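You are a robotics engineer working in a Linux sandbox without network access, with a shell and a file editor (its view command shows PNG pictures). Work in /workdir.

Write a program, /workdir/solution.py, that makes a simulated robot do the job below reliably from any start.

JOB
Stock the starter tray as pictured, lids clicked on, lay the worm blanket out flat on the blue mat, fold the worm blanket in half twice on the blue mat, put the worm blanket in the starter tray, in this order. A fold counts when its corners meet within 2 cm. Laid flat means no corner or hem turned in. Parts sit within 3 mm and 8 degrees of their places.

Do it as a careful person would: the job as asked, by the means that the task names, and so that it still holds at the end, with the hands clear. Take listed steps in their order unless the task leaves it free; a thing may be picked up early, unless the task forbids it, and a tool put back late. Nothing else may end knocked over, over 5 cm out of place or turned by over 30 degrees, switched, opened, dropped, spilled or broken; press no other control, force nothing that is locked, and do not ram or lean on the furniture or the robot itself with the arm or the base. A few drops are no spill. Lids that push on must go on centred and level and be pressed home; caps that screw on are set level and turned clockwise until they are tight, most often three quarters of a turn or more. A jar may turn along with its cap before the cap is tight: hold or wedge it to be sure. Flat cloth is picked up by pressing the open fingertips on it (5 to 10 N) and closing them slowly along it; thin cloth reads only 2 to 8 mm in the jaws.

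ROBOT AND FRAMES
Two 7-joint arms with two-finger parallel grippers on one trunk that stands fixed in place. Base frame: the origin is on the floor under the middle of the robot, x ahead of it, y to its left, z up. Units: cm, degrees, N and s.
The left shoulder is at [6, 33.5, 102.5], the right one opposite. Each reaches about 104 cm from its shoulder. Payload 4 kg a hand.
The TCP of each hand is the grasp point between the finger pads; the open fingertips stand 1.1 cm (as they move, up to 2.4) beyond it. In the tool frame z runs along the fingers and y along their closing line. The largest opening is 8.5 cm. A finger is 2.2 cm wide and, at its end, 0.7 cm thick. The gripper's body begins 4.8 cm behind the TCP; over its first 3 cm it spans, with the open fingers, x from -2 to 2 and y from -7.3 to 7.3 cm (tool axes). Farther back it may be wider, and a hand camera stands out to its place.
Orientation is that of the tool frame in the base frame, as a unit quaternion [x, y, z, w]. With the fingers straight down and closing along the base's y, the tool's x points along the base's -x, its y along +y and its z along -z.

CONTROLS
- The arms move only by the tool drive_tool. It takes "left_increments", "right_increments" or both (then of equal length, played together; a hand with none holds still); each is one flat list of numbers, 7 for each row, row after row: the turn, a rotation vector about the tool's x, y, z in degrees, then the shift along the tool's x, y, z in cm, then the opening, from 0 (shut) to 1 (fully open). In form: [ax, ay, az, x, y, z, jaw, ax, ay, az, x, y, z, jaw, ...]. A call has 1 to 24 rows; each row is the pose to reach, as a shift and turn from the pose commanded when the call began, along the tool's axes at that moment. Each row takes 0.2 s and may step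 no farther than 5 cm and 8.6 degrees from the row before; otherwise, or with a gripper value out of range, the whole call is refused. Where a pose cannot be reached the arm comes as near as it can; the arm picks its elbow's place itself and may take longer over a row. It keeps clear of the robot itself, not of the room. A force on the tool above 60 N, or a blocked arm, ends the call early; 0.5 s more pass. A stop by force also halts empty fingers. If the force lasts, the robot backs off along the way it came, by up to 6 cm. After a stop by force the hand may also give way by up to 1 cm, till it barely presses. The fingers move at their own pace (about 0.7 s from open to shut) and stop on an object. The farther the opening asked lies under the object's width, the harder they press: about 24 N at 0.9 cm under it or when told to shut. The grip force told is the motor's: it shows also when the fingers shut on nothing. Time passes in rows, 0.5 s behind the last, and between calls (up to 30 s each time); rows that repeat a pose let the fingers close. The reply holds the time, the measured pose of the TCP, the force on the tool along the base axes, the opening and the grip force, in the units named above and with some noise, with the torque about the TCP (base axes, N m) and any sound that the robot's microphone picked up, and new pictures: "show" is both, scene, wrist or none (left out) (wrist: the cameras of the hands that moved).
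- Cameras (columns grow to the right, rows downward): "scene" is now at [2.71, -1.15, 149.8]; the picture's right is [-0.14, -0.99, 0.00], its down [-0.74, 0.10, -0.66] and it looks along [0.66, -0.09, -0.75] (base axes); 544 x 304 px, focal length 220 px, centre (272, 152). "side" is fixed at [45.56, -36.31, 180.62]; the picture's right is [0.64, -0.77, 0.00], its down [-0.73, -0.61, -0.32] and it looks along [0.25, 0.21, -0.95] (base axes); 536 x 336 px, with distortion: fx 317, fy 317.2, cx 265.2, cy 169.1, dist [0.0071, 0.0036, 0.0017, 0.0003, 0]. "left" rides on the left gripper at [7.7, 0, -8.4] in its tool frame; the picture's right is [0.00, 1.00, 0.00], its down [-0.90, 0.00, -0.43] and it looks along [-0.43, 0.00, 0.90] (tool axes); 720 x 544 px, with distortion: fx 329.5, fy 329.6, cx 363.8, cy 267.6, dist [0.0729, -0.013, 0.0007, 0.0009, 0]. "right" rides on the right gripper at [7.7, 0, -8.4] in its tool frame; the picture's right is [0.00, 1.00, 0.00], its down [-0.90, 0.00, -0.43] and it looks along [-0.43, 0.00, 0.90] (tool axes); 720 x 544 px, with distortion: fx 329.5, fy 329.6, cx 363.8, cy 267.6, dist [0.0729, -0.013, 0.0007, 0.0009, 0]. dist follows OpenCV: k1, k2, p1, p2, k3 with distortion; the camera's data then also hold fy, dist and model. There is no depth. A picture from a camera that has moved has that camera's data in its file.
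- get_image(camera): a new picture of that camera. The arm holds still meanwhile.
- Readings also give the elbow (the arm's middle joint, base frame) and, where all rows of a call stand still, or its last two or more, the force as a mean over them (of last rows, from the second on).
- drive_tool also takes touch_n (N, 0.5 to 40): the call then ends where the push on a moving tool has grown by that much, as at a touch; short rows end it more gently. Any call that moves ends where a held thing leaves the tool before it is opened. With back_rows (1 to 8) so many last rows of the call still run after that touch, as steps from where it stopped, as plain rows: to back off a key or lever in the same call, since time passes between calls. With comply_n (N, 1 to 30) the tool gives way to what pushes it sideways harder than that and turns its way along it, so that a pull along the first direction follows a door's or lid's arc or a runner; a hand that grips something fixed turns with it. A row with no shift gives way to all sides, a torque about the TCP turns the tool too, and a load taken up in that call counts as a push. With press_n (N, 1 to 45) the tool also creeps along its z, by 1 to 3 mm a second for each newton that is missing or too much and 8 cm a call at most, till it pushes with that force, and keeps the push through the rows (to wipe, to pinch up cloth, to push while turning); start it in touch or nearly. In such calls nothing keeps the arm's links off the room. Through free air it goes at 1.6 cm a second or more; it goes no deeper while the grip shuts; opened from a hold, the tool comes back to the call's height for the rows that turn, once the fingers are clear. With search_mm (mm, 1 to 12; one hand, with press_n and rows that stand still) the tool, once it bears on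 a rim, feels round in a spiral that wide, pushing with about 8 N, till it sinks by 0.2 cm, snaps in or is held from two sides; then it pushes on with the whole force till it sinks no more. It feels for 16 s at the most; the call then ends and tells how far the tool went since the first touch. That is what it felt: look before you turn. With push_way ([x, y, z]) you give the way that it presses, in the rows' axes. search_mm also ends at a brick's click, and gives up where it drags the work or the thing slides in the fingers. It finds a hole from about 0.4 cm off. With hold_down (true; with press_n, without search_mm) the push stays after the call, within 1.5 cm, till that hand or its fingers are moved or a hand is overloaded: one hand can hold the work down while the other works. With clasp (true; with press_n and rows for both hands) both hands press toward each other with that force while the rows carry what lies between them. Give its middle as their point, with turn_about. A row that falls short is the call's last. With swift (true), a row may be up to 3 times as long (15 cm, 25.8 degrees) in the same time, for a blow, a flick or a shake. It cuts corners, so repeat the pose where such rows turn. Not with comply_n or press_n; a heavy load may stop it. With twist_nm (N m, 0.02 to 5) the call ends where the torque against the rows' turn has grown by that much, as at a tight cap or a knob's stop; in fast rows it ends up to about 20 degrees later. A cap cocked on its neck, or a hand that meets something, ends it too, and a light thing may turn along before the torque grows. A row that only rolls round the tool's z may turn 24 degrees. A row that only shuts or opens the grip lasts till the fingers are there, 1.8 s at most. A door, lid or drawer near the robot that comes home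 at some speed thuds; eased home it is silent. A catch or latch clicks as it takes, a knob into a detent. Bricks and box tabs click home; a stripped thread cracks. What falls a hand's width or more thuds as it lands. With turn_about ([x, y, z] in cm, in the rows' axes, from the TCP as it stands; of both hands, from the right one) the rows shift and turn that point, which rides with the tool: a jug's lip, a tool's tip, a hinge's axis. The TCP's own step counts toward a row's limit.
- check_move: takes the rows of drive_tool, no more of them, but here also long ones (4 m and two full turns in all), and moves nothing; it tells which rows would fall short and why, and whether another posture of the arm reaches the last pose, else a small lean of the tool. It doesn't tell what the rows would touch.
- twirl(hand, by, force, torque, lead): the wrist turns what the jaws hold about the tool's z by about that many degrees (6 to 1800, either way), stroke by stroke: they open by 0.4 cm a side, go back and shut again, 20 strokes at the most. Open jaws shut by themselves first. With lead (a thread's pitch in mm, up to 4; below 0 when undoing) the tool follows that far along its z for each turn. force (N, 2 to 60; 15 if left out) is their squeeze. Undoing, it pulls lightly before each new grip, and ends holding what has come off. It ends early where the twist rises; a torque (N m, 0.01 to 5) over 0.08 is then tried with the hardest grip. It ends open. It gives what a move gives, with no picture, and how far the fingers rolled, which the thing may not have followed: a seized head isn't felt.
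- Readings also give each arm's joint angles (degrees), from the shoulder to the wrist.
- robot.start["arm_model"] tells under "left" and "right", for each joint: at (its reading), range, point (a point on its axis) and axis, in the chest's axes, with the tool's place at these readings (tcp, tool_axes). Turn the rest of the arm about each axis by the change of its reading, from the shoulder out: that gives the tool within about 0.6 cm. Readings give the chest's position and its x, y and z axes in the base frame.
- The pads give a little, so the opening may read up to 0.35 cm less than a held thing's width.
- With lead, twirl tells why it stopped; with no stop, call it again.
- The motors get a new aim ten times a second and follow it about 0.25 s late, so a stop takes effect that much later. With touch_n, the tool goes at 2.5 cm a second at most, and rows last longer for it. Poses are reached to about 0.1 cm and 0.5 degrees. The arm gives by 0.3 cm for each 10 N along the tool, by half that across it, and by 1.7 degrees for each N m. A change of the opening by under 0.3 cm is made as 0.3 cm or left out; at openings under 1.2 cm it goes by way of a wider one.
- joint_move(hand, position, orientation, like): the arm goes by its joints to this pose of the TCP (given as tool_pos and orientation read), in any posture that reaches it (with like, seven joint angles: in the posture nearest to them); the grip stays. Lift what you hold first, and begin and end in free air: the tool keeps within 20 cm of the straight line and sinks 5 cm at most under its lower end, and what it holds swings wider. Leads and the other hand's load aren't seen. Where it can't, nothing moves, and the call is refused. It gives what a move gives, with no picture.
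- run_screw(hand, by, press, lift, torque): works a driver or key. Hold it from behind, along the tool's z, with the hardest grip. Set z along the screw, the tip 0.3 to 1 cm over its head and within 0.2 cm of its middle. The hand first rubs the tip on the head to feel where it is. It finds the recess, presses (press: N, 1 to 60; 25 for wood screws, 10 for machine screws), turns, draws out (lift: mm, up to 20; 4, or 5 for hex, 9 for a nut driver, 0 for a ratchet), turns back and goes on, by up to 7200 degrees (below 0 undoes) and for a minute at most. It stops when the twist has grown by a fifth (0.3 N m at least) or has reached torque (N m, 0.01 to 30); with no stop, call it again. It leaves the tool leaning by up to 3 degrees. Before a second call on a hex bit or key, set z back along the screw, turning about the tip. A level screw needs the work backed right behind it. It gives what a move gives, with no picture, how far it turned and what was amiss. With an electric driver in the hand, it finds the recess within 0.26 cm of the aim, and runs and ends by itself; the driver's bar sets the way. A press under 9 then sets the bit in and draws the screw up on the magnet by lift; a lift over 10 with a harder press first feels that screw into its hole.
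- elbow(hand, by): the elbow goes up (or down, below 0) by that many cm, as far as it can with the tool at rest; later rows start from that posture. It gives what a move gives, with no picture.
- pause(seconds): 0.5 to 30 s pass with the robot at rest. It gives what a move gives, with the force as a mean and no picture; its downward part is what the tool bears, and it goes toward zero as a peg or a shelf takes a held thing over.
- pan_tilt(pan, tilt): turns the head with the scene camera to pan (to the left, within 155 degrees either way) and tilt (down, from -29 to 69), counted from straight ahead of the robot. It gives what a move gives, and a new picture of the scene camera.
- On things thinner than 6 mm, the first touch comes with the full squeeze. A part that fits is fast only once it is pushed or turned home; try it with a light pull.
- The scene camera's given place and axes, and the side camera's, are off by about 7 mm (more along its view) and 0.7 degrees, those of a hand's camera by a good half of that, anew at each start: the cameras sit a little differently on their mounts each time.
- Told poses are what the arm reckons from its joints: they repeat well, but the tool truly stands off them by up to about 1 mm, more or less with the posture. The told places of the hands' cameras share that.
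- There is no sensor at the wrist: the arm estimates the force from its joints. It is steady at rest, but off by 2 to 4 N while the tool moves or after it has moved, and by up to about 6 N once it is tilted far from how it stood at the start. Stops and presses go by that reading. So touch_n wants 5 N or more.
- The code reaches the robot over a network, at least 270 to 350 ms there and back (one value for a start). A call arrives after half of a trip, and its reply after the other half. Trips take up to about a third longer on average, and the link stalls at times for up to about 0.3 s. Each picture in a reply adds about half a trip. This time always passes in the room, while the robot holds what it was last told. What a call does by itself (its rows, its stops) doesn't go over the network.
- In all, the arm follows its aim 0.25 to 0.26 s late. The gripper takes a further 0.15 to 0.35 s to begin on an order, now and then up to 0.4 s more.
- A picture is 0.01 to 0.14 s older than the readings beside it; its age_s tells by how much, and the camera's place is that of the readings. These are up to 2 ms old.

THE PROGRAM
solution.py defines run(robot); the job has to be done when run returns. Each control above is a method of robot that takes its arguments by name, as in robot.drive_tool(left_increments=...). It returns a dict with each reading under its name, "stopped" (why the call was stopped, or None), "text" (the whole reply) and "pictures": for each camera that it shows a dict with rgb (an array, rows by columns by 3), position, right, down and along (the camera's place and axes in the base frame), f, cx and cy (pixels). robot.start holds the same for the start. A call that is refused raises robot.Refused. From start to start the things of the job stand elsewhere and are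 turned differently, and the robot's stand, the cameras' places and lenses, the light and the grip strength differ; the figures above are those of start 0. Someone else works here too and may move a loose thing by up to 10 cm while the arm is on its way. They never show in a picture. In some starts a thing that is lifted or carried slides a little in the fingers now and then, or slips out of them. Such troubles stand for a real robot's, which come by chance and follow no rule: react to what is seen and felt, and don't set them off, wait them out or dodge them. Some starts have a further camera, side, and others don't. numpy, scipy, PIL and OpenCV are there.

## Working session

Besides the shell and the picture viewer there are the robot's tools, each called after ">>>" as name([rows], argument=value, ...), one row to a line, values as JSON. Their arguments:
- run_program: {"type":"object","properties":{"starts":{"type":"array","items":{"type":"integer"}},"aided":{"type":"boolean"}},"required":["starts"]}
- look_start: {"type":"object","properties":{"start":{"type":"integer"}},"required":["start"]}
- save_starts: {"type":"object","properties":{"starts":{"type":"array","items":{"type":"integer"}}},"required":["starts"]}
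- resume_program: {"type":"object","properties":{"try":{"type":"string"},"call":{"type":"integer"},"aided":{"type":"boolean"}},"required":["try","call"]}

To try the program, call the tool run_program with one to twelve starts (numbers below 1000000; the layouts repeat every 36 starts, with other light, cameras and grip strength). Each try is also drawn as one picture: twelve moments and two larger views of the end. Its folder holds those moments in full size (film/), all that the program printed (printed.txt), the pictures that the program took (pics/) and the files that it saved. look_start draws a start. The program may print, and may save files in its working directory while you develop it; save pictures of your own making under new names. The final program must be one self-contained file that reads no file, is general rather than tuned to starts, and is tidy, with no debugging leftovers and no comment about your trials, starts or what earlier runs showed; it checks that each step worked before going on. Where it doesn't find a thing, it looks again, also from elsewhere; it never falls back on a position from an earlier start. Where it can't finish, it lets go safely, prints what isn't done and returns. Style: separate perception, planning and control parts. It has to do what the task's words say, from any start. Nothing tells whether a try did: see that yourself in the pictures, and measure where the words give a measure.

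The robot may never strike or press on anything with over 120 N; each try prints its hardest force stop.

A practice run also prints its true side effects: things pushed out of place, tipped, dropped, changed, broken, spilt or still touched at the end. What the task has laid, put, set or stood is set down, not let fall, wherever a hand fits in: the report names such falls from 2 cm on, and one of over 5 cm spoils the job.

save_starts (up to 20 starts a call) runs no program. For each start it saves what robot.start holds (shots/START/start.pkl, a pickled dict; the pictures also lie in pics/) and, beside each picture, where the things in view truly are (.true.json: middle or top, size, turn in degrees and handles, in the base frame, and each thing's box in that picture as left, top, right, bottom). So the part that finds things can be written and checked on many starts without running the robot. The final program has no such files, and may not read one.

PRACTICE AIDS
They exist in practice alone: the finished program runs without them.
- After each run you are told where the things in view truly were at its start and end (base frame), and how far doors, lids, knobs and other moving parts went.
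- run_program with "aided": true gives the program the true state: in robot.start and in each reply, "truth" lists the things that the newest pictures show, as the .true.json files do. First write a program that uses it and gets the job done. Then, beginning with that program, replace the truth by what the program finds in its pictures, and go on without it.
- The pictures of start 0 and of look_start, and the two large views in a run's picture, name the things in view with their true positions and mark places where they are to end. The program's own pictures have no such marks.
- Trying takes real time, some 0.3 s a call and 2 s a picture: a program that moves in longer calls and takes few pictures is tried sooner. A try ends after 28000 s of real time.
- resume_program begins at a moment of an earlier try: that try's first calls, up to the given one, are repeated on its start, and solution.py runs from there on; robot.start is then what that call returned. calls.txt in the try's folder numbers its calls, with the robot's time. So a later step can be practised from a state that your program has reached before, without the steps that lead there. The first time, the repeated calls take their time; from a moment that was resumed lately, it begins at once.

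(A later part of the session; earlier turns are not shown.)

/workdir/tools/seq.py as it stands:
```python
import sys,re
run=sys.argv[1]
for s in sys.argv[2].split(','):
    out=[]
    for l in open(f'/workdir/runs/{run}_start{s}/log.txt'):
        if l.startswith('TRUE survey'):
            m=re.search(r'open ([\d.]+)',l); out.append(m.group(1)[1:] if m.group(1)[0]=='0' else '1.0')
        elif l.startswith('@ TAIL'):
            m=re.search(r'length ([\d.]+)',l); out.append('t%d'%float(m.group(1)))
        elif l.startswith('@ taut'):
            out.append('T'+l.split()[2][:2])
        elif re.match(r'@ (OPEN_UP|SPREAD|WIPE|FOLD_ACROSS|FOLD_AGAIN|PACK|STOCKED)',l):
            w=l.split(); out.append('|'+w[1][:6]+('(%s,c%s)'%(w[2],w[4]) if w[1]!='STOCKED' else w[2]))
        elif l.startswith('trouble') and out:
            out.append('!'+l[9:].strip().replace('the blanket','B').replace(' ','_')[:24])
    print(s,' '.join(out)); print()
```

>>> run_program(starts=[12,13,14,15,16,17,18,19,20,21,22,23], aided=true)

```text
start 12: the program ran to its end; ended at 1321 s after 552 calls; force stops 0; side effects: blanket is still touched; picture: runs/025_start12/film.png
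truly, at the start (base frame, cm): green feed jar middle [61.7, -18.3, 76.7], turned -76.0 degrees; blue grit jar middle [62.5, -25.0, 76.7], turned -90.0 degrees; red lime jar middle [54.8, -25.3, 76.7], turned 126.0 degrees; worm tea bottle middle [61.4, -43.2, 78.2], turned -140.0 degrees; green jar lid middle [59.0, -34.6, 74.7], turned -7.0 degrees; blue jar lid middle [52.3, -41.7, 74.7], turned 125.0 degrees; red jar lid middle [54.4, -18.6, 74.7], turned -18.0 degrees; yellow bottle cap middle [51.8, -7.8, 74.8], turned -147.0 degrees; worm blanket middle [65.1, 13.2, 76.0], its own corners [[63.4, 16.2, 74.3], [64.4, 1.2, 74.4], [64.3, 21.0, 77.0], [64.8, 27.5, 74.3]], 25% lying open; blue mat top [71.5, 9.5, 74.2], turned -90.0 degrees; starter tray top [78.0, -26.3, 74.4], turned -90.0 degrees; starter tray middle [78.0, -29.5, 75.5], turned -90.0 degrees; red bug viewer middle [57.5, 36.0, 76.0], turned -90.0 degrees
truly, at the end (base frame, cm): green feed jar middle [85.8, -42.8, 77.1], turned -81.0 degrees; blue grit jar middle [80.7, -42.8, 77.1], turned -100.0 degrees; red lime jar middle [75.6, -42.8, 77.1], turned 115.0 degrees; worm tea bottle middle [70.5, -42.9, 78.6], turned -129.0 degrees; green jar lid middle [85.8, -42.8, 79.7], turned -8.0 degrees; blue jar lid middle [80.7, -42.8, 79.7], turned 135.0 degrees; red jar lid middle [75.6, -42.8, 79.7], turned -37.0 degrees; yellow bottle cap middle [70.5, -42.9, 82.7], turned -166.0 degrees; worm blanket middle [65.9, 6.8, 87.2], its own corners [[65.2, -5.6, 97.5], [69.0, 16.9, 78.5], [65.7, 19.4, 98.3], [69.6, 0.5, 77.8]], 17% lying open; blue mat top [71.5, 9.5, 74.2], turned -90.0 degrees; starter tray top [78.1, -26.3, 74.4], turned -90.0 degrees; red bug viewer middle [57.5, 36.0, 76.0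], turned -90.0 degrees; green t-shirt middle [76.2, 41.9, 76.6], its own corners (two of the hem, then the upper outer ends) [[78.0, 41.1, 74.1], [74.6, 47.0, 74.1], [72.4, 50.6, 74.5], [82.8, 34.6, 74.1]], the middle of its top edge [76.2, 53.4, 74.1], 23% lying open; yellow bug viewer middle [57.5, 44.5, 76.0], turned -90.0 degrees; starter tray middle [78.1, -29.5, 75.5], turned -90.0 degrees
CRASH SystemError: out of time

start 13: the program ran to its end; ended at 1227 s after 543 calls; force stops 0; side effects: blanket is still touched; picture: runs/025_start13/film.png
truly, at the start (base frame, cm): green feed jar middle [62.6, -15.1, 76.7], turned -8.0 degrees; blue grit jar middle [52.2, 1.6, 76.9], turned -111.0 degrees; red lime jar middle [63.2, -46.0, 76.7], turned -149.0 degrees; worm tea bottle middle [63.3, -40.0, 78.2], turned 11.0 degrees; green jar lid middle [56.6, -31.1, 74.7], turned 81.0 degrees; blue jar lid middle [56.8, -38.1, 74.7], turned -19.0 degrees; red jar lid middle [59.7, -24.4, 74.7], turned -109.0 degrees; yellow bottle cap middle [56.4, -18.6, 74.8], turned 24.0 degrees; worm blanket middle [65.8, 6.7, 76.2], its own corners [[66.0, 10.8, 74.3], [58.1, -1.7, 76.2], [71.4, 11.2, 78.8], [71.8, 18.0, 74.3]], 25% lying open; blue mat top [71.5, 9.5, 74.2], turned -90.0 degrees; starter tray top [78.0, -26.3, 74.4], turned -90.0 degrees; starter tray middle [78.0, -29.5, 75.5], turned -90.0 degrees; red bug viewer middle [57.5, 36.0, 76.0], turned -90.0 degrees
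truly, at the end (base frame, cm): green feed jar middle [85.4, -42.8, 77.1], turned -23.0 degrees; blue grit jar middle [80.3, -42.9, 77.1], turned -145.0 degrees; red lime jar middle [75.2, -42.8, 77.1], turned 166.0 degrees; worm tea bottle middle [70.1, -42.8, 78.6], turned 18.0 degrees; green jar lid middle [85.4, -42.8, 79.7], turned 76.0 degrees; blue jar lid middle [80.3, -42.9, 79.7], turned -14.0 degrees; red jar lid middle [75.2, -42.8, 79.7], turned -130.0 degrees; yellow bottle cap middle [70.1, -42.8, 82.7], turned 13.0 degrees; worm blanket middle [65.6, 6.8, 90.2], its own corners [[63.8, 29.7, 96.1], [66.4, -1.9, 77.2], [65.4, -16.1, 98.2], [66.3, 14.5, 79.2]], 16% lying open; blue mat top [71.5, 9.5, 74.2], turned -90.0 degrees; starter tray top [77.9, -26.3, 74.4], turned -90.0 degrees; red bug viewer middle [57.5, 36.0, 76.0], turned -90.0 degrees; green t-shirt middle [76.2, 41.9, 76.6], its own corners (two of the hem, then the upper outer ends) [[78.0, 41.1, 74.1], [74.6, 47.0, 74.1], [72.4, 50.6, 74.5], [82.8, 34.6, 74.1]], the middle of its top edge [76.2, 53.4, 74.1], 23% lying open; yellow bug viewer middle [57.5, 44.5, 76.0], turned -90.0 degrees; starter tray middle [77.9, -29.5, 75.5], turned -90.0 degrees; starter kit leaflet middle [101.4, -27.0, 87.3], turned -92.0 degrees
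CRASH SystemError: out of time

start 14: the program ran to its end; ended at 1492 s after 618 calls; force stops 0; side effects: blanket is still touched; picture: runs/025_start14/film.png
truly, at the start (base frame, cm): green feed jar middle [63.2, -15.9, 76.7], turned -88.0 degrees; blue grit jar middle [63.0, -37.0, 76.7], turned -161.0 degrees; red lime jar middle [55.4, -42.0, 76.7], turned 12.0 degrees; worm tea bottle middle [61.6, -43.7, 78.2], turned 69.0 degrees; green jar lid middle [58.8, -28.6, 74.7], turned -62.0 degrees; blue jar lid middle [55.8, -35.0, 74.7], turned -94.0 degrees; red jar lid middle [55.9, -20.1, 74.7], turned -106.0 degrees; yellow bottle cap middle [54.4, -14.7, 74.8], turned -79.0 degrees; worm blanket middle [72.2, 12.2, 76.3], its own corners [[71.6, 15.7, 74.3], [62.7, 5.4, 75.9], [75.4, 17.3, 75.9], [78.2, 22.4, 75.2]], 24% lying open; blue mat top [71.5, 9.5, 74.2], turned -90.0 degrees; starter tray top [78.0, -26.3, 74.4], turned -90.0 degrees; red bug viewer middle [57.5, 36.0, 76.0], turned -90.0 degrees; yellow bug viewer middle [57.5, 44.5, 76.0], turned -90.0 degrees
truly, at the end (base frame, cm): green feed jar middle [85.8, -42.8, 77.1], turned -106.0 degrees; blue grit jar middle [80.7, -42.8, 77.1], turned -122.0 degrees; red lime jar middle [75.5, -42.7, 77.1], turned 20.0 degrees; worm tea bottle middle [70.5, -42.9, 78.6], turned 78.0 degrees; green jar lid middle [85.8, -42.8, 79.7], turned -74.0 degrees; blue jar lid middle [80.7, -42.8, 79.7], turned -95.0 degrees; red jar lid middle [75.5, -42.7, 79.7], turned -163.0 degrees; yellow bottle cap middle [70.5, -42.9, 82.7], turned -101.0 degrees; worm blanket middle [61.9, 19.8, 85.2], its own corners [[58.8, 3.4, 75.1], [62.4, 29.2, 85.1], [62.7, 28.6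, 103.1], [57.3, 18.5, 75.5]], 20% lying open; blue mat top [71.5, 9.5, 74.2], turned -90.0 degrees; starter tray top [78.0, -26.3, 74.4], turned -90.0 degrees; red bug viewer middle [57.5, 36.0, 76.0], turned -90.0 degrees; yellow bug viewer middle [57.5, 44.5, 76.0], turned -90.0 degrees; green t-shirt middle [76.2, 41.9, 76.6], its own corners (two of the hem, then the upper outer ends) [[78.0, 41.1, 74.1], [74.6, 47.0, 74.1], [72.4, 50.6, 74.5], [82.8, 34.6, 74.1]], the middle of its top edge [76.2, 53.4, 74.1], 23% lying open; starter tray middle [78.1, -29.5, 75.5], turned -90.0 degrees
CRASH SystemError: out of time

start 15: the program ran to its end; ended at 1492 s after 605 calls; force stops 0; side effects: blanket is still touched; picture: runs/025_start15/film.png
truly, at the start (base frame, cm): green feed jar middle [63.4, -19.2, 76.7], turned -90.0 degrees; blue grit jar middle [59.2, -38.7, 76.7], turned 20.0 degrees; red lime jar middle [62.5, -29.0, 76.7], turned -99.0 degrees; worm tea bottle middle [58.8, -44.5, 78.2], turned -90.0 degrees; green jar lid middle [55.6, -32.5, 74.7], turned -95.0 degrees; blue jar lid middle [53.0, -40.2, 74.7], turned 79.0 degrees; red jar lid middle [57.9, -17.4, 74.7], turned -86.0 degrees; yellow bottle cap middle [52.4, -17.8, 74.8], turned 24.0 degrees; worm blanket middle [71.5, 10.5, 76.5], its own corners [[70.3, 14.7, 74.4], [65.6, 0.5, 74.3], [71.9, 16.3, 79.5], [76.0, 23.1, 74.3]], 22% lying open; blue mat top [71.5, 9.5, 74.2], turned -90.0 degrees; starter tray top [78.0, -26.3, 74.4], turned -90.0 degrees; red bug viewer middle [57.5, 36.0, 76.0], turned -90.0 degrees; yellow bug viewer middle [57.5, 44.5, 76.0], turned -90.0 degrees
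truly, at the end (base frame, cm): green feed jar middle [85.7, -42.7, 77.1], turned -107.0 degrees; blue grit jar middle [80.5, -42.8, 77.1], turned 70.0 degrees; red lime jar middle [75.4, -42.7, 77.1], turned -105.0 degrees; worm tea bottle middle [70.3, -42.8, 78.6], turned -78.0 degrees; green jar lid middle [85.7, -42.7, 79.7], turned -96.0 degrees; blue jar lid middle [80.5, -42.8, 79.7], turned 92.0 degrees; red jar lid middle [75.4, -42.7, 79.7], turned -102.0 degrees; yellow bottle cap middle [70.3, -42.8, 82.7], turned 6.0 degrees; worm blanket middle [65.7, 6.7, 86.9], its own corners [[68.6, 13.4, 78.2], [63.6, -3.6, 95.8], [66.1, 0.5, 74.3], [65.3, 17.0, 97.2]], 15% lying open; blue mat top [71.5, 9.5, 74.2], turned -90.0 degrees; starter tray top [78.0, -26.3, 74.4], turned -90.0 degrees; red bug viewer middle [57.5, 36.0, 76.0], turned -90.0 degrees; green t-shirt middle [76.2, 41.9, 76.6], its own corners (two of the hem, then the upper outer ends) [[78.0, 41.1, 74.1], [74.6, 47.0, 74.1], [72.4, 50.6, 74.5], [82.8, 34.6, 74.1]], the middle of its top edge [76.2, 53.4, 74.1], 23% lying open; yellow bug viewer middle [57.5, 44.5, 76.0], turned -90.0 degrees; starter tray middle [78.0, -29.5, 75.5], turned -90.0 degrees
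CRASH SystemError: out of time

start 16: the program ran to its end; ended at 1446 s after 602 calls; force stops 0; side effects: blanket is still touched; picture: runs/025_start16/film.png
truly, at the start (base frame, cm): green feed jar middle [61.8, -18.8, 76.7], turned -27.0 degrees; blue grit jar middle [63.5, -24.8, 76.7], turned -96.0 degrees; red lime jar middle [53.3, -44.9, 76.7], turned -163.0 degrees; worm tea bottle middle [60.2, -40.7, 78.2], turned 16.0 degrees; green jar lid middle [58.8, -31.5, 74.7], turned 172.0 degrees; blue jar lid middle [53.6, -38.9, 74.7], turned -72.0 degrees; red jar lid middle [53.8, -21.3, 74.7], turned 27.0 degrees; yellow bottle cap middle [55.0, -14.6, 74.8], turned 123.0 degrees; worm blanket middle [65.9, 9.8, 76.5], its own corners [[63.7, 12.1, 74.3], [60.8, -2.7, 75.7], [69.2, 17.7, 76.3], [68.9, 20.7, 74.3]], 24% lying open; blue mat top [71.5, 9.5, 74.2], turned -90.0 degrees; starter tray top [78.0, -26.3, 74.4], turned -90.0 degrees; starter tray middle [78.0, -29.5, 75.5], turned -90.0 degrees; red bug viewer middle [57.5, 36.0, 76.0], turned -90.0 degrees; yellow bug viewer middle [57.5, 44.5, 76.0], turned -90.0 degrees
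truly, at the end (base frame, cm): green feed jar middle [85.7, -42.7, 77.1], turned -19.0 degrees; blue grit jar middle [80.5, -42.8, 77.1], turned -105.0 degrees; red lime jar middle [75.5, -42.8, 77.1], turned -145.0 degrees; worm tea bottle middle [70.3, -42.8, 78.6], turned 27.0 degrees; green jar lid middle [85.7, -42.7, 79.7], turned 170.0 degrees; blue jar lid middle [80.5, -42.8, 79.7], turned -60.0 degrees; red jar lid middle [75.5, -42.8, 79.7], turned 13.0 degrees; yellow bottle cap middle [70.3, -42.8, 82.7], turned 104.0 degrees; worm blanket middle [62.0, 6.8, 74.7], its own corners [[55.0, 29.5, 74.3], [73.7, -0.5, 76.5], [55.5, -15.9, 75.8], [74.4, 14.1, 75.2]], 54% lying open; blue mat top [71.5, 9.5, 74.2], turned -90.0 degrees; starter tray top [78.0, -26.3, 74.4], turned -90.0 degrees; red bug viewer middle [57.5, 36.0, 76.0], turned -90.0 degrees; starter tray middle [78.0, -29.5, 75.5], turned -90.0 degrees; green t-shirt middle [76.2, 41.9, 76.6], its own corners (two of the hem, then the upper outer ends) [[78.0, 41.1, 74.1], [74.6, 47.0, 74.1], [72.4, 50.6, 74.5], [82.8, 34.6, 74.1]], the middle of its top edge [76.2, 53.4, 74.1], 23% lying open; yellow bug viewer middle [57.5, 44.5, 76.0], turned -90.0 degrees
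CRASH SystemError: out of time

start 17: the program ran to its end; ended at 1481 s after 610 calls; force stops 0; side effects: blanket is still touched; picture: runs/025_start17/film.png
truly, at the start (base frame, cm): green feed jar middle [61.4, -14.8, 76.7], turned -97.0 degrees; blue grit jar middle [62.8, -29.9, 76.7], turned -56.0 degrees; red lime jar middle [55.4, -37.4, 76.7], turned -166.0 degrees; worm tea bottle middle [55.1, -45.0, 78.2], turned -24.0 degrees; green jar lid middle [55.2, -30.7, 74.7], turned -78.0 degrees; blue jar lid middle [62.4, -41.9, 74.7], turned 117.0 degrees; red jar lid middle [58.7, -22.7, 74.7], turned -85.0 degrees; yellow bottle cap middle [54.5, -15.9, 74.8], turned 99.0 degrees; worm blanket middle [76.5, 11.6, 76.5], its own corners [[77.4, 15.5, 74.5], [68.0, 3.6, 74.4], [83.2, 17.1, 76.8], [84.3, 22.9, 74.3]], 23% lying open; blue mat top [71.5, 9.5, 74.2], turned -90.0 degrees; starter tray top [78.0, -26.3, 74.4], turned -90.0 degrees; red bug viewer middle [57.5, 36.0, 76.0], turned -90.0 degrees; starter tray middle [78.0, -29.5, 75.5], turned -90.0 degrees; yellow bug viewer middle [57.5, 44.5, 76.0], turned -90.0 degrees
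truly, at the end (base frame, cm): green feed jar middle [85.8, -42.8, 77.1], turned -114.0 degrees; blue grit jar middle [80.7, -42.8, 77.1], turned -59.0 degrees; red lime jar middle [75.6, -42.8, 77.1], turned -142.0 degrees; worm tea bottle middle [70.5, -42.8, 78.6], turned -10.0 degrees; green jar lid middle [85.8, -42.8, 79.7], turned -79.0 degrees; blue jar lid middle [80.7, -42.8, 79.7], turned 128.0 degrees; red jar lid middle [75.6, -42.8, 79.7], turned -96.0 degrees; yellow bottle cap middle [70.5, -42.8, 82.7], turned 77.0 degrees; worm blanket middle [60.8, -11.6, 79.9], its own corners [[56.3, -0.5, 75.0], [60.0, -0.1, 75.5], [59.2, -7.8, 80.0], [59.7, -10.6, 81.0]], 16% lying open; blue mat top [71.5, 9.5, 74.2], turned -90.0 degrees; starter tray top [78.0, -26.3, 74.4], turned -90.0 degrees; starter tray middle [78.1, -29.5, 75.5], turned -90.0 degrees; red bug viewer middle [57.5, 36.0, 76.0], turned -90.0 degrees; starter kit leaflet middle [102.6, -26.9, 87.3], turned -88.0 degrees
CRASH SystemError: out of time

start 18: the program ran to its end; ended at 1486 s after 639 calls; force stops 0; side effects: blanket is still touched; picture: runs/025_start18/film.png
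truly, at the start (base frame, cm): green feed jar middle [62.3, -20.9, 76.7], turned -85.0 degrees; blue grit jar middle [59.5, -28.1, 76.7], turned 108.0 degrees; red lime jar middle [55.2, -34.5, 76.7], turned 177.0 degrees; worm tea bottle middle [62.3, -42.2, 78.2], turned -89.0 degrees; green jar lid middle [54.3, -43.5, 74.7], turned -179.0 degrees; blue jar lid middle [53.0, -28.8, 74.7], turned -6.0 degrees; red jar lid middle [56.0, -18.4, 74.7], turned -99.0 degrees; yellow bottle cap middle [60.0, -33.9, 74.8], turned 97.0 degrees; worm blanket middle [72.1, 1.1, 76.5], its own corners [[70.7, 4.9, 74.3], [68.4, -9.7, 74.3], [68.6, 4.9, 79.1], [76.1, 14.7, 74.3]], 22% lying open; blue mat top [71.5, 9.5, 74.2], turned -90.0 degrees; starter tray top [78.0, -26.3, 74.4], turned -90.0 degrees; red bug viewer middle [57.5, 36.0, 76.0], turned -90.0 degrees
truly, at the end (base frame, cm): green feed jar middle [85.7, -42.8, 77.1], turned -99.0 degrees; blue grit jar middle [80.6, -42.7, 77.1], turned 103.0 degrees; red lime jar middle [75.5, -42.7, 77.1], turned 178.0 degrees; worm tea bottle middle [70.5, -42.8, 78.6], turned -77.0 degrees; green jar lid middle [85.7, -42.8, 79.7], turned -168.0 degrees; blue jar lid middle [80.6, -42.7, 79.7], turned -11.0 degrees; red jar lid middle [75.5, -42.7, 79.7], turned -110.0 degrees; yellow bottle cap middle [70.5, -42.8, 82.7], turned 99.0 degrees; worm blanket middle [65.1, 7.9, 82.8], its own corners [[70.2, 27.1, 92.3], [69.9, -9.8, 92.3], [58.6, -11.6, 74.7], [65.3, 18.2, 74.3]], 39% lying open; blue mat top [71.5, 9.5, 74.2], turned -90.0 degrees; starter tray top [78.0, -26.3, 74.4], turned -90.0 degrees; red bug viewer middle [57.5, 36.0, 76.0], turned -90.0 degrees; green t-shirt middle [76.2, 41.9, 76.6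], its own corners (two of the hem, then the upper outer ends) [[78.0, 41.1, 74.1], [74.6, 47.0, 74.1], [72.4, 50.6, 74.5], [82.8, 34.6, 74.1]], the middle of its top edge [76.2, 53.4, 74.1], 23% lying open; yellow bug viewer middle [57.5, 44.5, 76.0], turned -90.0 degrees; starter tray middle [78.0, -29.5, 75.5], turned -90.0 degrees; starter kit leaflet middle [101.3, -26.2, 87.3], turned -94.0 degrees
CRASH SystemError: out of time

start 19: the program ran to its end; ended at 1177 s after 531 calls; force stops 0; side effects: none; picture: runs/025_start19/film.png
truly, at the start (base frame, cm): green feed jar middle [62.3, -17.6, 76.7], turned -89.0 degrees; blue grit jar middle [63.1, -28.5, 76.7], turned -91.0 degrees; red lime jar middle [62.7, -34.4, 76.7], turned -62.0 degrees; worm tea bottle middle [56.2, -44.7, 78.2], turned -120.0 degrees; green jar lid middle [57.3, -27.8, 74.7], turned -80.0 degrees; blue jar lid middle [56.3, -37.2, 74.7], turned -86.0 degrees; red jar lid middle [55.6, -20.4, 74.7], turned -76.0 degrees; yellow bottle cap middle [54.9, -14.2, 74.8], turned -87.0 degrees; worm blanket middle [70.1, 13.3, 76.3], its own corners [[67.9, 16.3, 74.4], [67.7, 1.2, 74.5], [69.2, 20.3, 75.7], [70.1, 27.7, 74.3]], 23% lying open; blue mat top [71.5, 9.5, 74.2], turned -90.0 degrees; starter tray top [78.0, -26.3, 74.4], turned -90.0 degrees; starter tray middle [78.0, -29.5, 75.5], turned -90.0 degrees; red bug viewer middle [57.5, 36.0, 76.0], turned -90.0 degrees
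truly, at the end (base frame, cm): green feed jar middle [85.7, -42.7, 77.1], turned -103.0 degrees; blue grit jar middle [80.6, -42.9, 77.1], turned -54.0 degrees; red lime jar middle [75.5, -42.8, 77.1], turned -58.0 degrees; worm tea bottle middle [70.4, -42.8, 78.6], turned -106.0 degrees; green jar lid middle [85.7, -42.7, 79.7], turned -76.0 degrees; blue jar lid middle [80.6, -42.9, 79.7], turned -77.0 degrees; red jar lid middle [75.5, -42.8, 79.7], turned -80.0 degrees; yellow bottle cap middle [70.4, -42.8, 82.7], turned -108.0 degrees; worm blanket middle [68.2, 10.4, 74.5], its own corners [[57.8, 27.2, 74.3], [54.5, -6.5, 74.5], [81.4, -7.8, 74.3], [80.2, 25.5, 75.1]], 85% lying open; blue mat top [71.5, 9.5, 74.2], turned -90.0 degrees; starter tray top [78.0, -26.3, 74.4], turned -90.0 degrees; red bug viewer middle [57.5, 36.0, 76.0], turned -90.0 degrees; yellow bug viewer middle [57.5, 44.5, 76.0], turned -90.0 degrees; green t-shirt middle [76.2, 41.9, 76.6], its own corners (two of the hem, then the upper outer ends) [[78.0, 41.1, 74.1], [74.6, 47.0, 74.1], [72.4, 50.6, 74.5], [82.8, 34.6, 74.1]], the middle of its top edge [76.2, 53.4, 74.1], 23% lying open; starter tray middle [78.0, -29.5, 75.5], turned -90.0 degrees

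start 20: the program ran to its end; ended at 1403 s after 557 calls; force stops 0; side effects: blanket is still touched; picture: runs/025_start20/film.png
truly, at the start (base frame, cm): green feed jar middle [63.3, -19.0, 76.7], turned -84.0 degrees; blue grit jar middle [61.0, -26.9, 76.7], turned -74.0 degrees; red lime jar middle [62.9, -37.3, 76.7], turned 67.0 degrees; worm tea bottle middle [53.8, -44.6, 78.2], turned -158.0 degrees; green jar lid middle [54.6, -31.3, 74.7], turned -3.0 degrees; blue jar lid middle [55.9, -38.0, 74.7], turned 37.0 degrees; red jar lid middle [55.9, -20.4, 74.7], turned -78.0 degrees; yellow bottle cap middle [56.5, -15.1, 74.8], turned -102.0 degrees; worm blanket middle [68.8, 9.6, 76.3], its own corners [[66.7, 12.5, 74.3], [64.1, -2.4, 74.7], [66.6, 14.2, 79.0], [72.0, 21.1, 74.3]], 22% lying open; starter tray top [78.0, -26.3, 74.4], turned -90.0 degrees; red bug viewer middle [57.5, 36.0, 76.0], turned -90.0 degrees
truly, at the end (base frame, cm): green feed jar middle [85.6, -42.7, 77.1], turned -100.0 degrees; blue grit jar middle [80.7, -42.8, 77.1], turned -78.0 degrees; red lime jar middle [75.6, -42.8, 77.1], turned 73.0 degrees; worm tea bottle middle [70.4, -42.8, 78.6], turned -143.0 degrees; green jar lid middle [85.6, -42.7, 79.7], turned -9.0 degrees; blue jar lid middle [80.7, -42.8, 79.7], turned 41.0 degrees; red jar lid middle [75.6, -42.8, 79.7], turned -117.0 degrees; yellow bottle cap middle [70.4, -42.8, 82.7], turned -122.0 degrees; worm blanket middle [51.0, 9.3, 93.0], its own corners [[52.8, 27.9, 104.4], [52.0, -6.7, 106.4], [51.4, -8.2, 82.0], [51.1, 27.2, 78.6]], 11% lying open; blue mat top [71.5, 9.5, 74.2], turned -90.0 degrees; starter tray top [78.1, -26.3, 74.4], turned -90.0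 degrees; red bug viewer middle [57.5, 36.0, 76.0], turned -90.0 degrees; yellow bug viewer middle [57.5, 44.5, 76.0], turned -90.0 degrees; green t-shirt middle [76.2, 41.9, 76.6], its own corners (two of the hem, then the upper outer ends) [[78.0, 41.1, 74.1], [74.6, 47.0, 74.1], [72.4, 50.6, 74.5], [82.8, 34.6, 74.1]], the middle of its top edge [76.2, 53.4, 74.1], 23% lying open
CRASH SystemError: out of time

start 21: the program ran to its end; ended at 1271 s after 539 calls; force stops 0; side effects: blanket is still touched; picture: runs/025_start21/film.png
truly, at the start (base frame, cm): green feed jar middle [62.4, -17.6, 76.7], turned -1.0 degrees; blue grit jar middle [62.4, -23.1, 76.7], turned 174.0 degrees; red lime jar middle [55.7, -36.8, 76.7], turned -49.0 degrees; worm tea bottle middle [60.3, -44.5, 78.2], turned -61.0 degrees; green jar lid middle [58.8, -29.8, 74.7], turned -104.0 degrees; blue jar lid middle [53.0, -44.1, 74.7], turned 118.0 degrees; red jar lid middle [56.8, -22.5, 74.7], turned -90.0 degrees; yellow bottle cap middle [55.6, -17.2, 74.8], turned 146.0 degrees; worm blanket middle [72.7, 12.1, 76.3], its own corners [[72.0, 15.6, 74.3], [67.3, 0.9, 74.3], [68.4, 16.2, 79.1], [78.4, 25.5, 74.3]], 23% lying open; blue mat top [71.5, 9.5, 74.2], turned -90.0 degrees; starter tray top [78.0, -26.3, 74.4], turned -90.0 degrees; starter tray middle [78.0, -29.5, 75.5], turned -90.0 degrees; red bug viewer middle [57.5, 36.0, 76.0], turned -90.0 degrees
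truly, at the end (base frame, cm): green feed jar middle [85.6, -42.8, 77.1], turned -67.0 degrees; blue grit jar middle [80.5, -42.8, 77.1], turned 168.0 degrees; red lime jar middle [75.5, -42.9, 77.1], turned -44.0 degrees; worm tea bottle middle [70.4, -42.9, 78.6], turned -54.0 degrees; green jar lid middle [85.6, -42.8, 79.7], turned -105.0 degrees; blue jar lid middle [80.5, -42.8, 79.7], turned 134.0 degrees; red jar lid middle [75.5, -42.9, 79.7], turned -60.0 degrees; yellow bottle cap middle [70.4, -42.9, 82.7], turned 122.0 degrees; worm blanket middle [73.9, 10.9, 84.2], its own corners [[68.6, 26.0, 95.5], [70.6, -6.6, 92.0], [85.3, -4.1, 74.8], [70.1, 24.2, 74.6]], 36% lying open; blue mat top [71.5, 9.5, 74.2], turned -90.0 degrees; starter tray top [78.0, -26.3, 74.4], turned -90.0 degrees; red bug viewer middle [57.5, 36.0, 76.0], turned -90.0 degrees; green t-shirt middle [76.2, 41.9, 76.6], its own corners (two of the hem, then the upper outer ends) [[78.0, 41.1, 74.1], [74.6, 47.0, 74.1], [72.4, 50.6, 74.5], [82.8, 34.6, 74.1]], the middle of its top edge [76.2, 53.4, 74.1], 23% lying open; yellow bug viewer middle [57.5, 44.5, 76.0], turned -90.0 degrees; starter tray middle [78.0, -29.5, 75.5], turned -90.0 degrees; starter kit leaflet middle [101.8, -26.0, 87.3], turned -93.0 degrees
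CRASH SystemError: out of time

start 22: the program ran to its end; ended at 1390 s after 581 calls; force stops 0; side effects: none; picture: runs/025_start22/film.png
truly, at the start (base frame, cm): green feed jar middle [60.7, -18.7, 76.7], turned -80.0 degrees; blue grit jar middle [61.4, -26.9, 76.7], turned -91.0 degrees; red lime jar middle [62.1, -32.8, 76.7], turned -78.0 degrees; worm tea bottle middle [61.5, -42.8, 78.2], turned -113.0 degrees; green jar lid middle [55.1, -25.0, 74.7], turned 51.0 degrees; blue jar lid middle [54.1, -36.7, 74.7], turned -92.0 degrees; red jar lid middle [53.9, -43.6, 74.7], turned -111.0 degrees; yellow bottle cap middle [54.1, -13.2, 74.8], turned -94.0 degrees; worm blanket middle [75.5, 12.0, 76.3], its own corners [[74.0, 16.2, 74.3], [71.0, 1.7, 74.4], [74.9, 13.7, 80.2], [76.4, 25.1, 74.3]], 22% lying open; blue mat top [71.5, 9.5, 74.2], turned -90.0 degrees; starter tray top [78.0, -26.3, 74.4], turned -90.0 degrees; red bug viewer middle [57.5, 36.0, 76.0], turned -90.0 degrees; starter tray middle [78.0, -29.5, 75.5], turned -90.0 degrees
truly, at the end (base frame, cm): green feed jar middle [85.6, -42.8, 77.1], turned -93.0 degrees; blue grit jar middle [80.5, -42.9, 77.1], turned -55.0 degrees; red lime jar middle [75.4, -42.9, 77.1], turned -81.0 degrees; worm tea bottle middle [70.4, -42.8, 78.6], turned -101.0 degrees; green jar lid middle [85.6, -42.8, 79.7], turned 43.0 degrees; blue jar lid middle [80.5, -42.9, 79.7], turned -85.0 degrees; red jar lid middle [75.4, -42.9, 79.7], turned -103.0 degrees; yellow bottle cap middle [70.4, -42.8, 82.7], turned -117.0 degrees; worm blanket middle [68.1, 9.8, 74.6], its own corners [[81.1, -9.0, 74.3], [80.4, 27.6, 74.3], [53.9, 27.1, 75.8], [54.7, -7.4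, 74.4]], 90% lying open; blue mat top [71.5, 9.5, 74.2], turned -90.0 degrees; starter tray top [78.0, -26.3, 74.4], turned -90.0 degrees; red bug viewer middle [57.5, 36.0, 76.0], turned -90.0 degrees; yellow bug viewer middle [57.5, 44.5, 76.0], turned -90.0 degrees; green t-shirt middle [76.2, 41.9, 76.6], its own corners (two of the hem, then the upper outer ends) [[78.0, 41.1, 74.1], [74.6, 47.0, 74.1], [72.4, 50.6, 74.5], [82.8, 34.6, 74.1]], the middle of its top edge [76.2, 53.4, 74.1], 23% lying open; starter tray middle [78.0, -29.5, 75.5], turned -90.0 degrees
CRASH SystemError: out of time

start 23: the program ran to its end; ended at 1406 s after 587 calls; force stops 0; side effects: none; picture: runs/025_start23/film.png
truly, at the start (base frame, cm): green feed jar middle [59.6, -14.8, 76.7], turned -45.0 degrees; blue grit jar middle [60.6, -26.7, 76.7], turned 88.0 degrees; red lime jar middle [52.9, -43.9, 76.7], turned 123.0 degrees; worm tea bottle middle [59.5, -44.0, 78.2], turned 104.0 degrees; green jar lid middle [54.7, -27.5, 74.7], turned 165.0 degrees; blue jar lid middle [59.9, -37.2, 74.7], turned 62.0 degrees; red jar lid middle [58.1, -21.2, 74.7], turned -87.0 degrees; yellow bottle cap middle [52.2, -19.1, 74.8], turned 87.0 degrees; worm blanket middle [70.7, 3.4, 76.4], its own corners [[69.8, 5.5, 74.3], [65.8, -9.2, 74.3], [66.5, 2.5, 80.0], [75.0, 13.3, 74.3]], 22% lying open; blue mat top [71.5, 9.5, 74.2], turned -90.0 degrees; starter tray top [78.0, -26.3, 74.4], turned -90.0 degrees; red bug viewer middle [57.5, 36.0, 76.0], turned -90.0 degrees; starter tray middle [78.0, -29.5, 75.5], turned -90.0 degrees; yellow bug viewer middle [57.5, 44.5, 76.0], turned -90.0 degrees; green t-shirt middle [76.2, 41.9, 76.6],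 its own corners (two of the hem, then the upper outer ends) [[78.0, 41.1, 74.1], [74.6, 47.0, 74.1], [72.4, 50.6, 74.5], [82.8, 34.6, 74.1]], the middle of its top edge [76.2, 53.4, 74.1], 23% lying open
truly, at the end (base frame, cm): green feed jar middle [85.7, -42.8, 77.1], turned -62.0 degrees; blue grit jar middle [80.7, -42.8, 77.1], turned 90.0 degrees; red lime jar middle [75.6, -42.8, 77.1], turned 132.0 degrees; worm tea bottle middle [70.4, -42.9, 78.6], turned 114.0 degrees; green jar lid middle [85.7, -42.8, 79.7], turned 165.0 degrees; blue jar lid middle [80.7, -42.8, 79.7], turned 70.0 degrees; red jar lid middle [75.6, -42.8, 79.7], turned -103.0 degrees; yellow bottle cap middle [70.4, -42.9, 82.7], turned 72.0 degrees; worm blanket middle [69.0, 7.2, 74.4], its own corners [[54.6, -10.4, 75.4], [56.9, 25.5, 75.4], [83.8, 25.0, 74.6], [81.4, -9.9, 74.3]], 99% lying open; blue mat top [71.5, 9.5, 74.2], turned -90.0 degrees; starter tray top [78.0, -26.3, 74.4], turned -90.0 degrees; starter tray middle [78.0, -29.5, 75.5], turned -90.0 degrees; red bug viewer middle [57.5, 36.0, 76.0], turned -90.0 degrees
CRASH SystemError: out of time
```

```bash
cd /workdir; ls runs | tail -14; python tools/seq.py 025 12,13,14,15,16,17,18,19,20,21,22,23
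```

```text
024_start8
024_start9
025_start12
025_start13
025_start14
025_start15
025_start16
025_start17
025_start18
025_start19
025_start20
025_start21
025_start22
025_start23
12 |STOCKEt286 .25 |OPEN_U(t302,c167) t36 t38 T40 .56 |SPREAD(t413,c206) T35 .94 |WIPE(t469,c223) .95 |WIPE(t485,c230) .99 |FOLD_A(t500,c237) .99 |FOLD_A(t543,c251) .51 |PACK(t606,c277) .25 .26 .26 .26 |OPEN_U(t682,c315) !B's_lowest_point_was_not !B's_lowest_point_was_not !B's_lowest_point_was_not .23 |OPEN_U(t774,c348) t26 t34 t42 T40 .52 |SPREAD(t947,c408) T33 .81 |SPREAD(t998,c427) T34 .85 |SPREAD(t1042,c446) T35 .94 |WIPE(t1087,c463) .97 |FOLD_A(t1100,c470) .97 |FOLD_A(t1143,c484) .52 !B_does_not_lie_as_it_sho .52 |OPEN_U(t1157,c494) t24 t47 T40 .57 |OPEN_U(t1274,c536) t44

13 |STOCKEt318 .25 |OPEN_U(t334,c193) t35 t47 T40 .57 |SPREAD(t447,c231) T32 .81 |SPREAD(t493,c249) T33 .89 |SPREAD(t540,c268) T35 .99 |WIPE(t585,c285) .99 |FOLD_A(t602,c292) .99 |FOLD_A(t639,c306) .51 !the_lower_layer_was_not_ |FOLD_A(t684,c330) .48 !B_does_not_lie_as_it_sho .48 |OPEN_U(t696,c339) !B's_lowest_point_was_not !B's_lowest_point_was_not !B's_lowest_point_was_not .16 |OPEN_U(t786,c373) !B's_lowest_point_was_not !B's_lowest_point_was_not !B's_lowest_point_was_not .16 |OPEN_U(t876,c407) !B's_lowest_point_was_not !B's_lowest_point_was_not !B's_lowest_point_was_not .17 |OPEN_U(t960,c441) !B's_lowest_point_was_not !B's_lowest_point_was_not !B's_lowest_point_was_not .16 |OPEN_U(t1047,c475) !B's_lowest_point_was_not !B's_lowest_point_was_not !B's_lowest_point_was_not .15 |OPEN_U(t1132,c509) t31 t46

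14 |STOCKEt284 .24 |OPEN_U(t300,c167) t29 t44 T40 .54 |SPREAD(t419,c210) T30 .78 |SPREAD(t485,c229) T35 .86 |SPREAD(t536,c247) !the_fingers_did_not_catc .85 |SPREAD(t580,c263) !the_fingers_did_not_catc .84 |SPREAD(t630,c279) T35 .91 |WIPE(t680,c296) .92 |WIPE(t695,c303) .95 |SPREAD(t709,c311) !the_fingers_did_not_catc .92 |SPREAD(t743,c327) T30 .91 |SPREAD(t789,c345) !stopped_in_row_3_(left_h .91 |SPREAD(t826,c361) T33 .9 |WIPE(t878,c379) .92 |SPREAD(t892,c387) T32 .9 |SPREAD(t939,c406) T35 .87 |SPREAD(t990,c424) !the_fingers_did_not_catc .85 |OPEN_U(t1030,c439) t41 T40 .4 |SPREAD(t1114,c465) T32 .77 |SPREAD(t1175,c484) T35 .92 |WIPE(t1218,c501) .92 |WIPE(t1233,c508) .97 |SPREAD(t1246,c516) T35 .97 |WIPE(t1292,c533) .98 |FOLD_A(t1305,c540) .98 |FOLD_A(t1344,c554) .51 !the_lower_layer_was_not_ |FOLD_A(t1388,c578) .49 !B_does_not_lie_as_it_sho .49 |OPEN_U(t1400,c587) t28 t45

15 |STOCKEt316 .22 |OPEN_U(t334,c179) t29 t41 T40 .49 |SPREAD(t454,c222) T34 .9 |WIPE(t510,c240) .91 |WIPE(t525,c247) .93 |SPREAD(t541,c255) T35 .88 |WIPE(t586,c271) .95 |WIPE(t600,c278) .99 |FOLD_A(t615,c285) .99 |FOLD_A(t649,c299) .51 !B_does_not_lie_as_it_sho .51 |OPEN_U(t664,c309) t36 t45 T40 .5 |SPREAD(t781,c348) T32 .44 |OPEN_U(t833,c366) t38 T36 t43 T40 .55 |SPREAD(t966,c409) T32 .81 |SPREAD(t1014,c427) T35 .84 |SPREAD(t1059,c445) T31 .9 |SPREAD(t1108,c464) T35 .85 |SPREAD(t1156,c482) T33 .95 |WIPE(t1208,c500) .96 |WIPE(t1222,c507) .99 |FOLD_A(t1238,c514) .99 |FOLD_A(t1276,c528) .52 !B_does_not_lie_as_it_sho .52 |OPEN_U(t1295,c538) t26 t31 t39 T38 t38

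16 |STOCKEt322 .24 |OPEN_U(t338,c185) t28 t38 !the_fingers_did_not_catc t39 T40 .46 |OPEN_U(t501,c239) t46 T40 .56 |SPREAD(t578,c265) T34 .92 |WIPE(t629,c282) .95 |WIPE(t643,c289) .97 |WIPE(t658,c296) .97 |WIPE(t672,c303) .98 |SPREAD(t687,c311) T35 .91 |WIPE(t726,c328) .92 |WIPE(t742,c335) .97 |FOLD_A(t756,c342) .97 |FOLD_A(t800,c356) .5 !the_lower_layer_was_not_ |FOLD_A(t852,c380) .47 !B_does_not_lie_as_it_sho .47 |OPEN_U(t865,c389) t30 t45 T40 .56 |SPREAD(t987,c432) T33 .81 |SPREAD(t1039,c450) T35 .91 |WIPE(t1090,c467) .93 |WIPE(t1105,c474) .97 |WIPE(t1120,c481) .99 |FOLD_A(t1136,c488) .99 |FOLD_A(t1170,c502) .54 !the_lower_layer_was_not_ |FOLD_A(t1225,c527) .49 !B_does_not_lie_as_it_sho .49 |OPEN_U(t1238,c536) t21 t30 t44 T40 .54 |SPREAD(t1417,c596)

17 |STOCKEt291 .23 |OPEN_U(t308,c175) t38 T34 t39 T39 .51 |SPREAD(t427,c218) T32 .8 |SPREAD(t482,c236) T33 .91 |WIPE(t526,c254) .95 |SPREAD(t538,c262) T31 .89 |SPREAD(t586,c281) T33 .91 |WIPE(t638,c299) .97 |WIPE(t654,c306) .99 |SPREAD(t667,c314) T33 .92 |SPREAD(t712,c332) !stopped_in_row_1_(left_h .6 |OPEN_U(t754,c350) t41 T40 .54 |SPREAD(t829,c376) !the_fingers_did_not_catc .54 |SPREAD(t872,c392) T35 .82 |SPREAD(t931,c410) T35 .91 |SPREAD(t973,c428) T31 .88 |SPREAD(t1021,c447) !stopped_in_row_3_(left_h .62 |OPEN_U(t1063,c464) t33 t45 T40 .56 |SPREAD(t1188,c507) T32 .83 |SPREAD(t1240,c526) T35 .83 |SPREAD(t1301,c544) T32 .91 |WIPE(t1356,c561) .97 |FOLD_A(t1370,c568) .97 |FOLD_A(t1408,c582) .51 !B_does_not_lie_as_it_sho .51 |OPEN_U(t1424,c592) t23

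18 |STOCKEt278 .22 |OPEN_U(t295,c167) t34 t45 T40 .57 |SPREAD(t418,c210) T33 .84 |SPREAD(t478,c228) T35 .96 |WIPE(t520,c245) .96 |WIPE(t533,c252) .97 |SPREAD(t548,c260) T35 .96 |WIPE(t597,c277) .96 |WIPE(t610,c284) .98 |WIPE(t625,c291) .98 |WIPE(t638,c298) .99 |SPREAD(t654,c306) T36 .95 |WIPE(t695,c323) .96 |WIPE(t710,c330) .97 |WIPE(t723,c337) .99 |FOLD_A(t738,c344) .99 |FOLD_A(t778,c358) .51 !the_lower_layer_was_not_ |FOLD_A(t823,c382) .47 !B_does_not_lie_as_it_sho .47 |OPEN_U(t834,c391) t28 t48 T40 .55 |SPREAD(t944,c433) T33 .96 |WIPE(t992,c450) .97 |WIPE(t1006,c457) .97 |WIPE(t1020,c464) 1.0 |FOLD_A(t1034,c471) 1.0 |FOLD_A(t1068,c485) .53 !B_does_not_lie_as_it_sho .53 |OPEN_U(t1083,c495) t28 t44 !the_fingers_did_not_catc t44 T40 .55 |SPREAD(t1235,c550) T30 .7 |SPREAD(t1291,c569) !stopped_in_row_5_(left_h .34 |OPEN_U(t1335,c587) t36 t38 T40 .63 |SPREAD(t1458,c630) T35

19 |STOCKEt309 .23 |OPEN_U(t325,c185) t37 T40 .56 |SPREAD(t405,c214) T30 .73 |SPREAD(t446,c232) T33 .82 |SPREAD(t491,c250) T30 .82 |SPREAD(t540,c269) T32 .81 |SPREAD(t596,c288) T30 .83 |SPREAD(t655,c307) T33 .85 |SPREAD(t705,c326) T32 .87 |SPREAD(t755,c345) T33 .87 |SPREAD(t798,c364) T32 .87 |SPREAD(t849,c383) T33 .9 |SPREAD(t899,c401) T32 .91 |SPREAD(t955,c420) T32 .88 |SPREAD(t1003,c439) T32 .91 |SPREAD(t1062,c458) T31 !B_would_not_lie_flat !B_would_not_lie_flat !B_would_not_lie_flat !B_would_not_lie_flat !B_would_not_lie_flat !B_would_not_lie_flat !B_would_not_lie_flat !B_would_not_lie_flat !B_would_not_lie_flat !B_would_not_lie_flat !B_would_not_lie_flat !B_would_not_lie_flat !B_would_not_lie_flat !B_would_not_lie_flat

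20 |STOCKEt299 .22 |OPEN_U(t318,c175) t27 t25 t35 t42 T40 .56 |SPREAD(t537,c248) T32 .9 |SPREAD(t605,c267) !the_fingers_did_not_catc .9 |WIPE(t648,c282) .92 |WIPE(t665,c289) .94 |WIPE(t680,c296) .94 |WIPE(t696,c303) .99 |FOLD_A(t710,c310) .99 |FOLD_A(t744,c324) .52 !B_does_not_lie_as_it_sho .52 |OPEN_U(t760,c334) t22 t42 T40 .55 |SPREAD(t891,c380) T30 .79 |SPREAD(t943,c399) T33 .84 |SPREAD(t996,c418) T28 .89 |SPREAD(t1050,c437) T34 .84 |SPREAD(t1099,c455) T30 .9 |SPREAD(t1153,c474) T35 .84 |OPEN_U(t1219,c491) t35 t32 t41 T40 .55 |SPREAD(t1379,c547) T35

21 |STOCKEt274 .23 |OPEN_U(t288,c167) t41 T38 t43 T40 .54 |SPREAD(t408,c210) T31 .75 |SPREAD(t476,c229) T31 .9 |SPREAD(t516,c248) T35 .95 |WIPE(t564,c264) .97 |FOLD_A(t580,c271) .97 |FOLD_A(t613,c285) .52 !the_lower_layer_was_not_ |FOLD_A(t656,c309) .48 !B_does_not_lie_as_it_sho .48 |OPEN_U(t668,c318) t28 t30 t31 t30 !two_opposite_corners_wer .25 |OPEN_U(t896,c399) !B's_lowest_point_was_not !B's_lowest_point_was_not !B's_lowest_point_was_not .17 |OPEN_U(t986,c433) !B's_lowest_point_was_not !B's_lowest_point_was_not !B's_lowest_point_was_not .18 |OPEN_U(t1072,c467) t35 t44 T40 .52 |SPREAD(t1195,c510) T31 .77 |SPREAD(t1244,c529) T32

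22 |STOCKEt280 .22 |OPEN_U(t298,c167) t32 t38 T40 .4 |OPEN_U(t432,c209) t38 T39 .5 |SPREAD(t504,c235) T32 .89 |SPREAD(t552,c253) !stopped_in_row_3_(left_h .86 |SPREAD(t586,c269) !the_fingers_did_not_catc .83 |SPREAD(t619,c285) T30 .83 |SPREAD(t664,c304) T28 .78 |OPEN_U(t714,c322) t28 t48 T40 .56 |SPREAD(t837,c364) T35 .91 |WIPE(t882,c380) .95 |WIPE(t897,c387) .97 |WIPE(t913,c394) .97 |FOLD_A(t928,c401) .97 |FOLD_A(t964,c415) .52 |PACK(t1024,c440) .28 !B_does_not_lie_as_it_sho .28 |OPEN_U(t1045,c453) !B's_lowest_point_was_not !B's_lowest_point_was_not !B's_lowest_point_was_not .17 |OPEN_U(t1138,c487) t39 T40 .52 |SPREAD(t1210,c513) T35 .86 |SPREAD(t1251,c530) T35 .89 |SPREAD(t1289,c547) T30 .89 |SPREAD(t1343,c566) T34

23 |STOCKEt313 .22 |OPEN_U(t328,c189) t35 t47 T40 .57 |SPREAD(t450,c231) T35 .97 |WIPE(t508,c248) .98 |FOLD_A(t523,c255) .98 |FOLD_A(t555,c269) .51 |PACK(t621,c294) .27 !B_does_not_lie_as_it_sho .27 |OPEN_U(t644,c307) !B's_lowest_point_was_not t21 t39 T37 t39 T40 .54 |SPREAD(t852,c377) T34 .85 |SPREAD(t913,c395) T35 .93 |WIPE(t964,c412) .98 |WIPE(t979,c419) .98 |FOLD_A(t994,c426) .98 |FOLD_A(t1025,c440) .52 !the_fingers_did_not_catc |FOLD_A(t1066,c459) .48 !B_does_not_lie_as_it_sho .48 |OPEN_U(t1079,c468) t34 t46 T40 .59 |SPREAD(t1205,c511) T34 .89 |SPREAD(t1253,c529) T35 .84 |SPREAD(t1299,c547) T32 .94 |WIPE(t1362,c565) .99 |WIPE(t1375,c572) .98 |WIPE(t1390,c579) .99 |FOLD_A(t1404,c586)
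```

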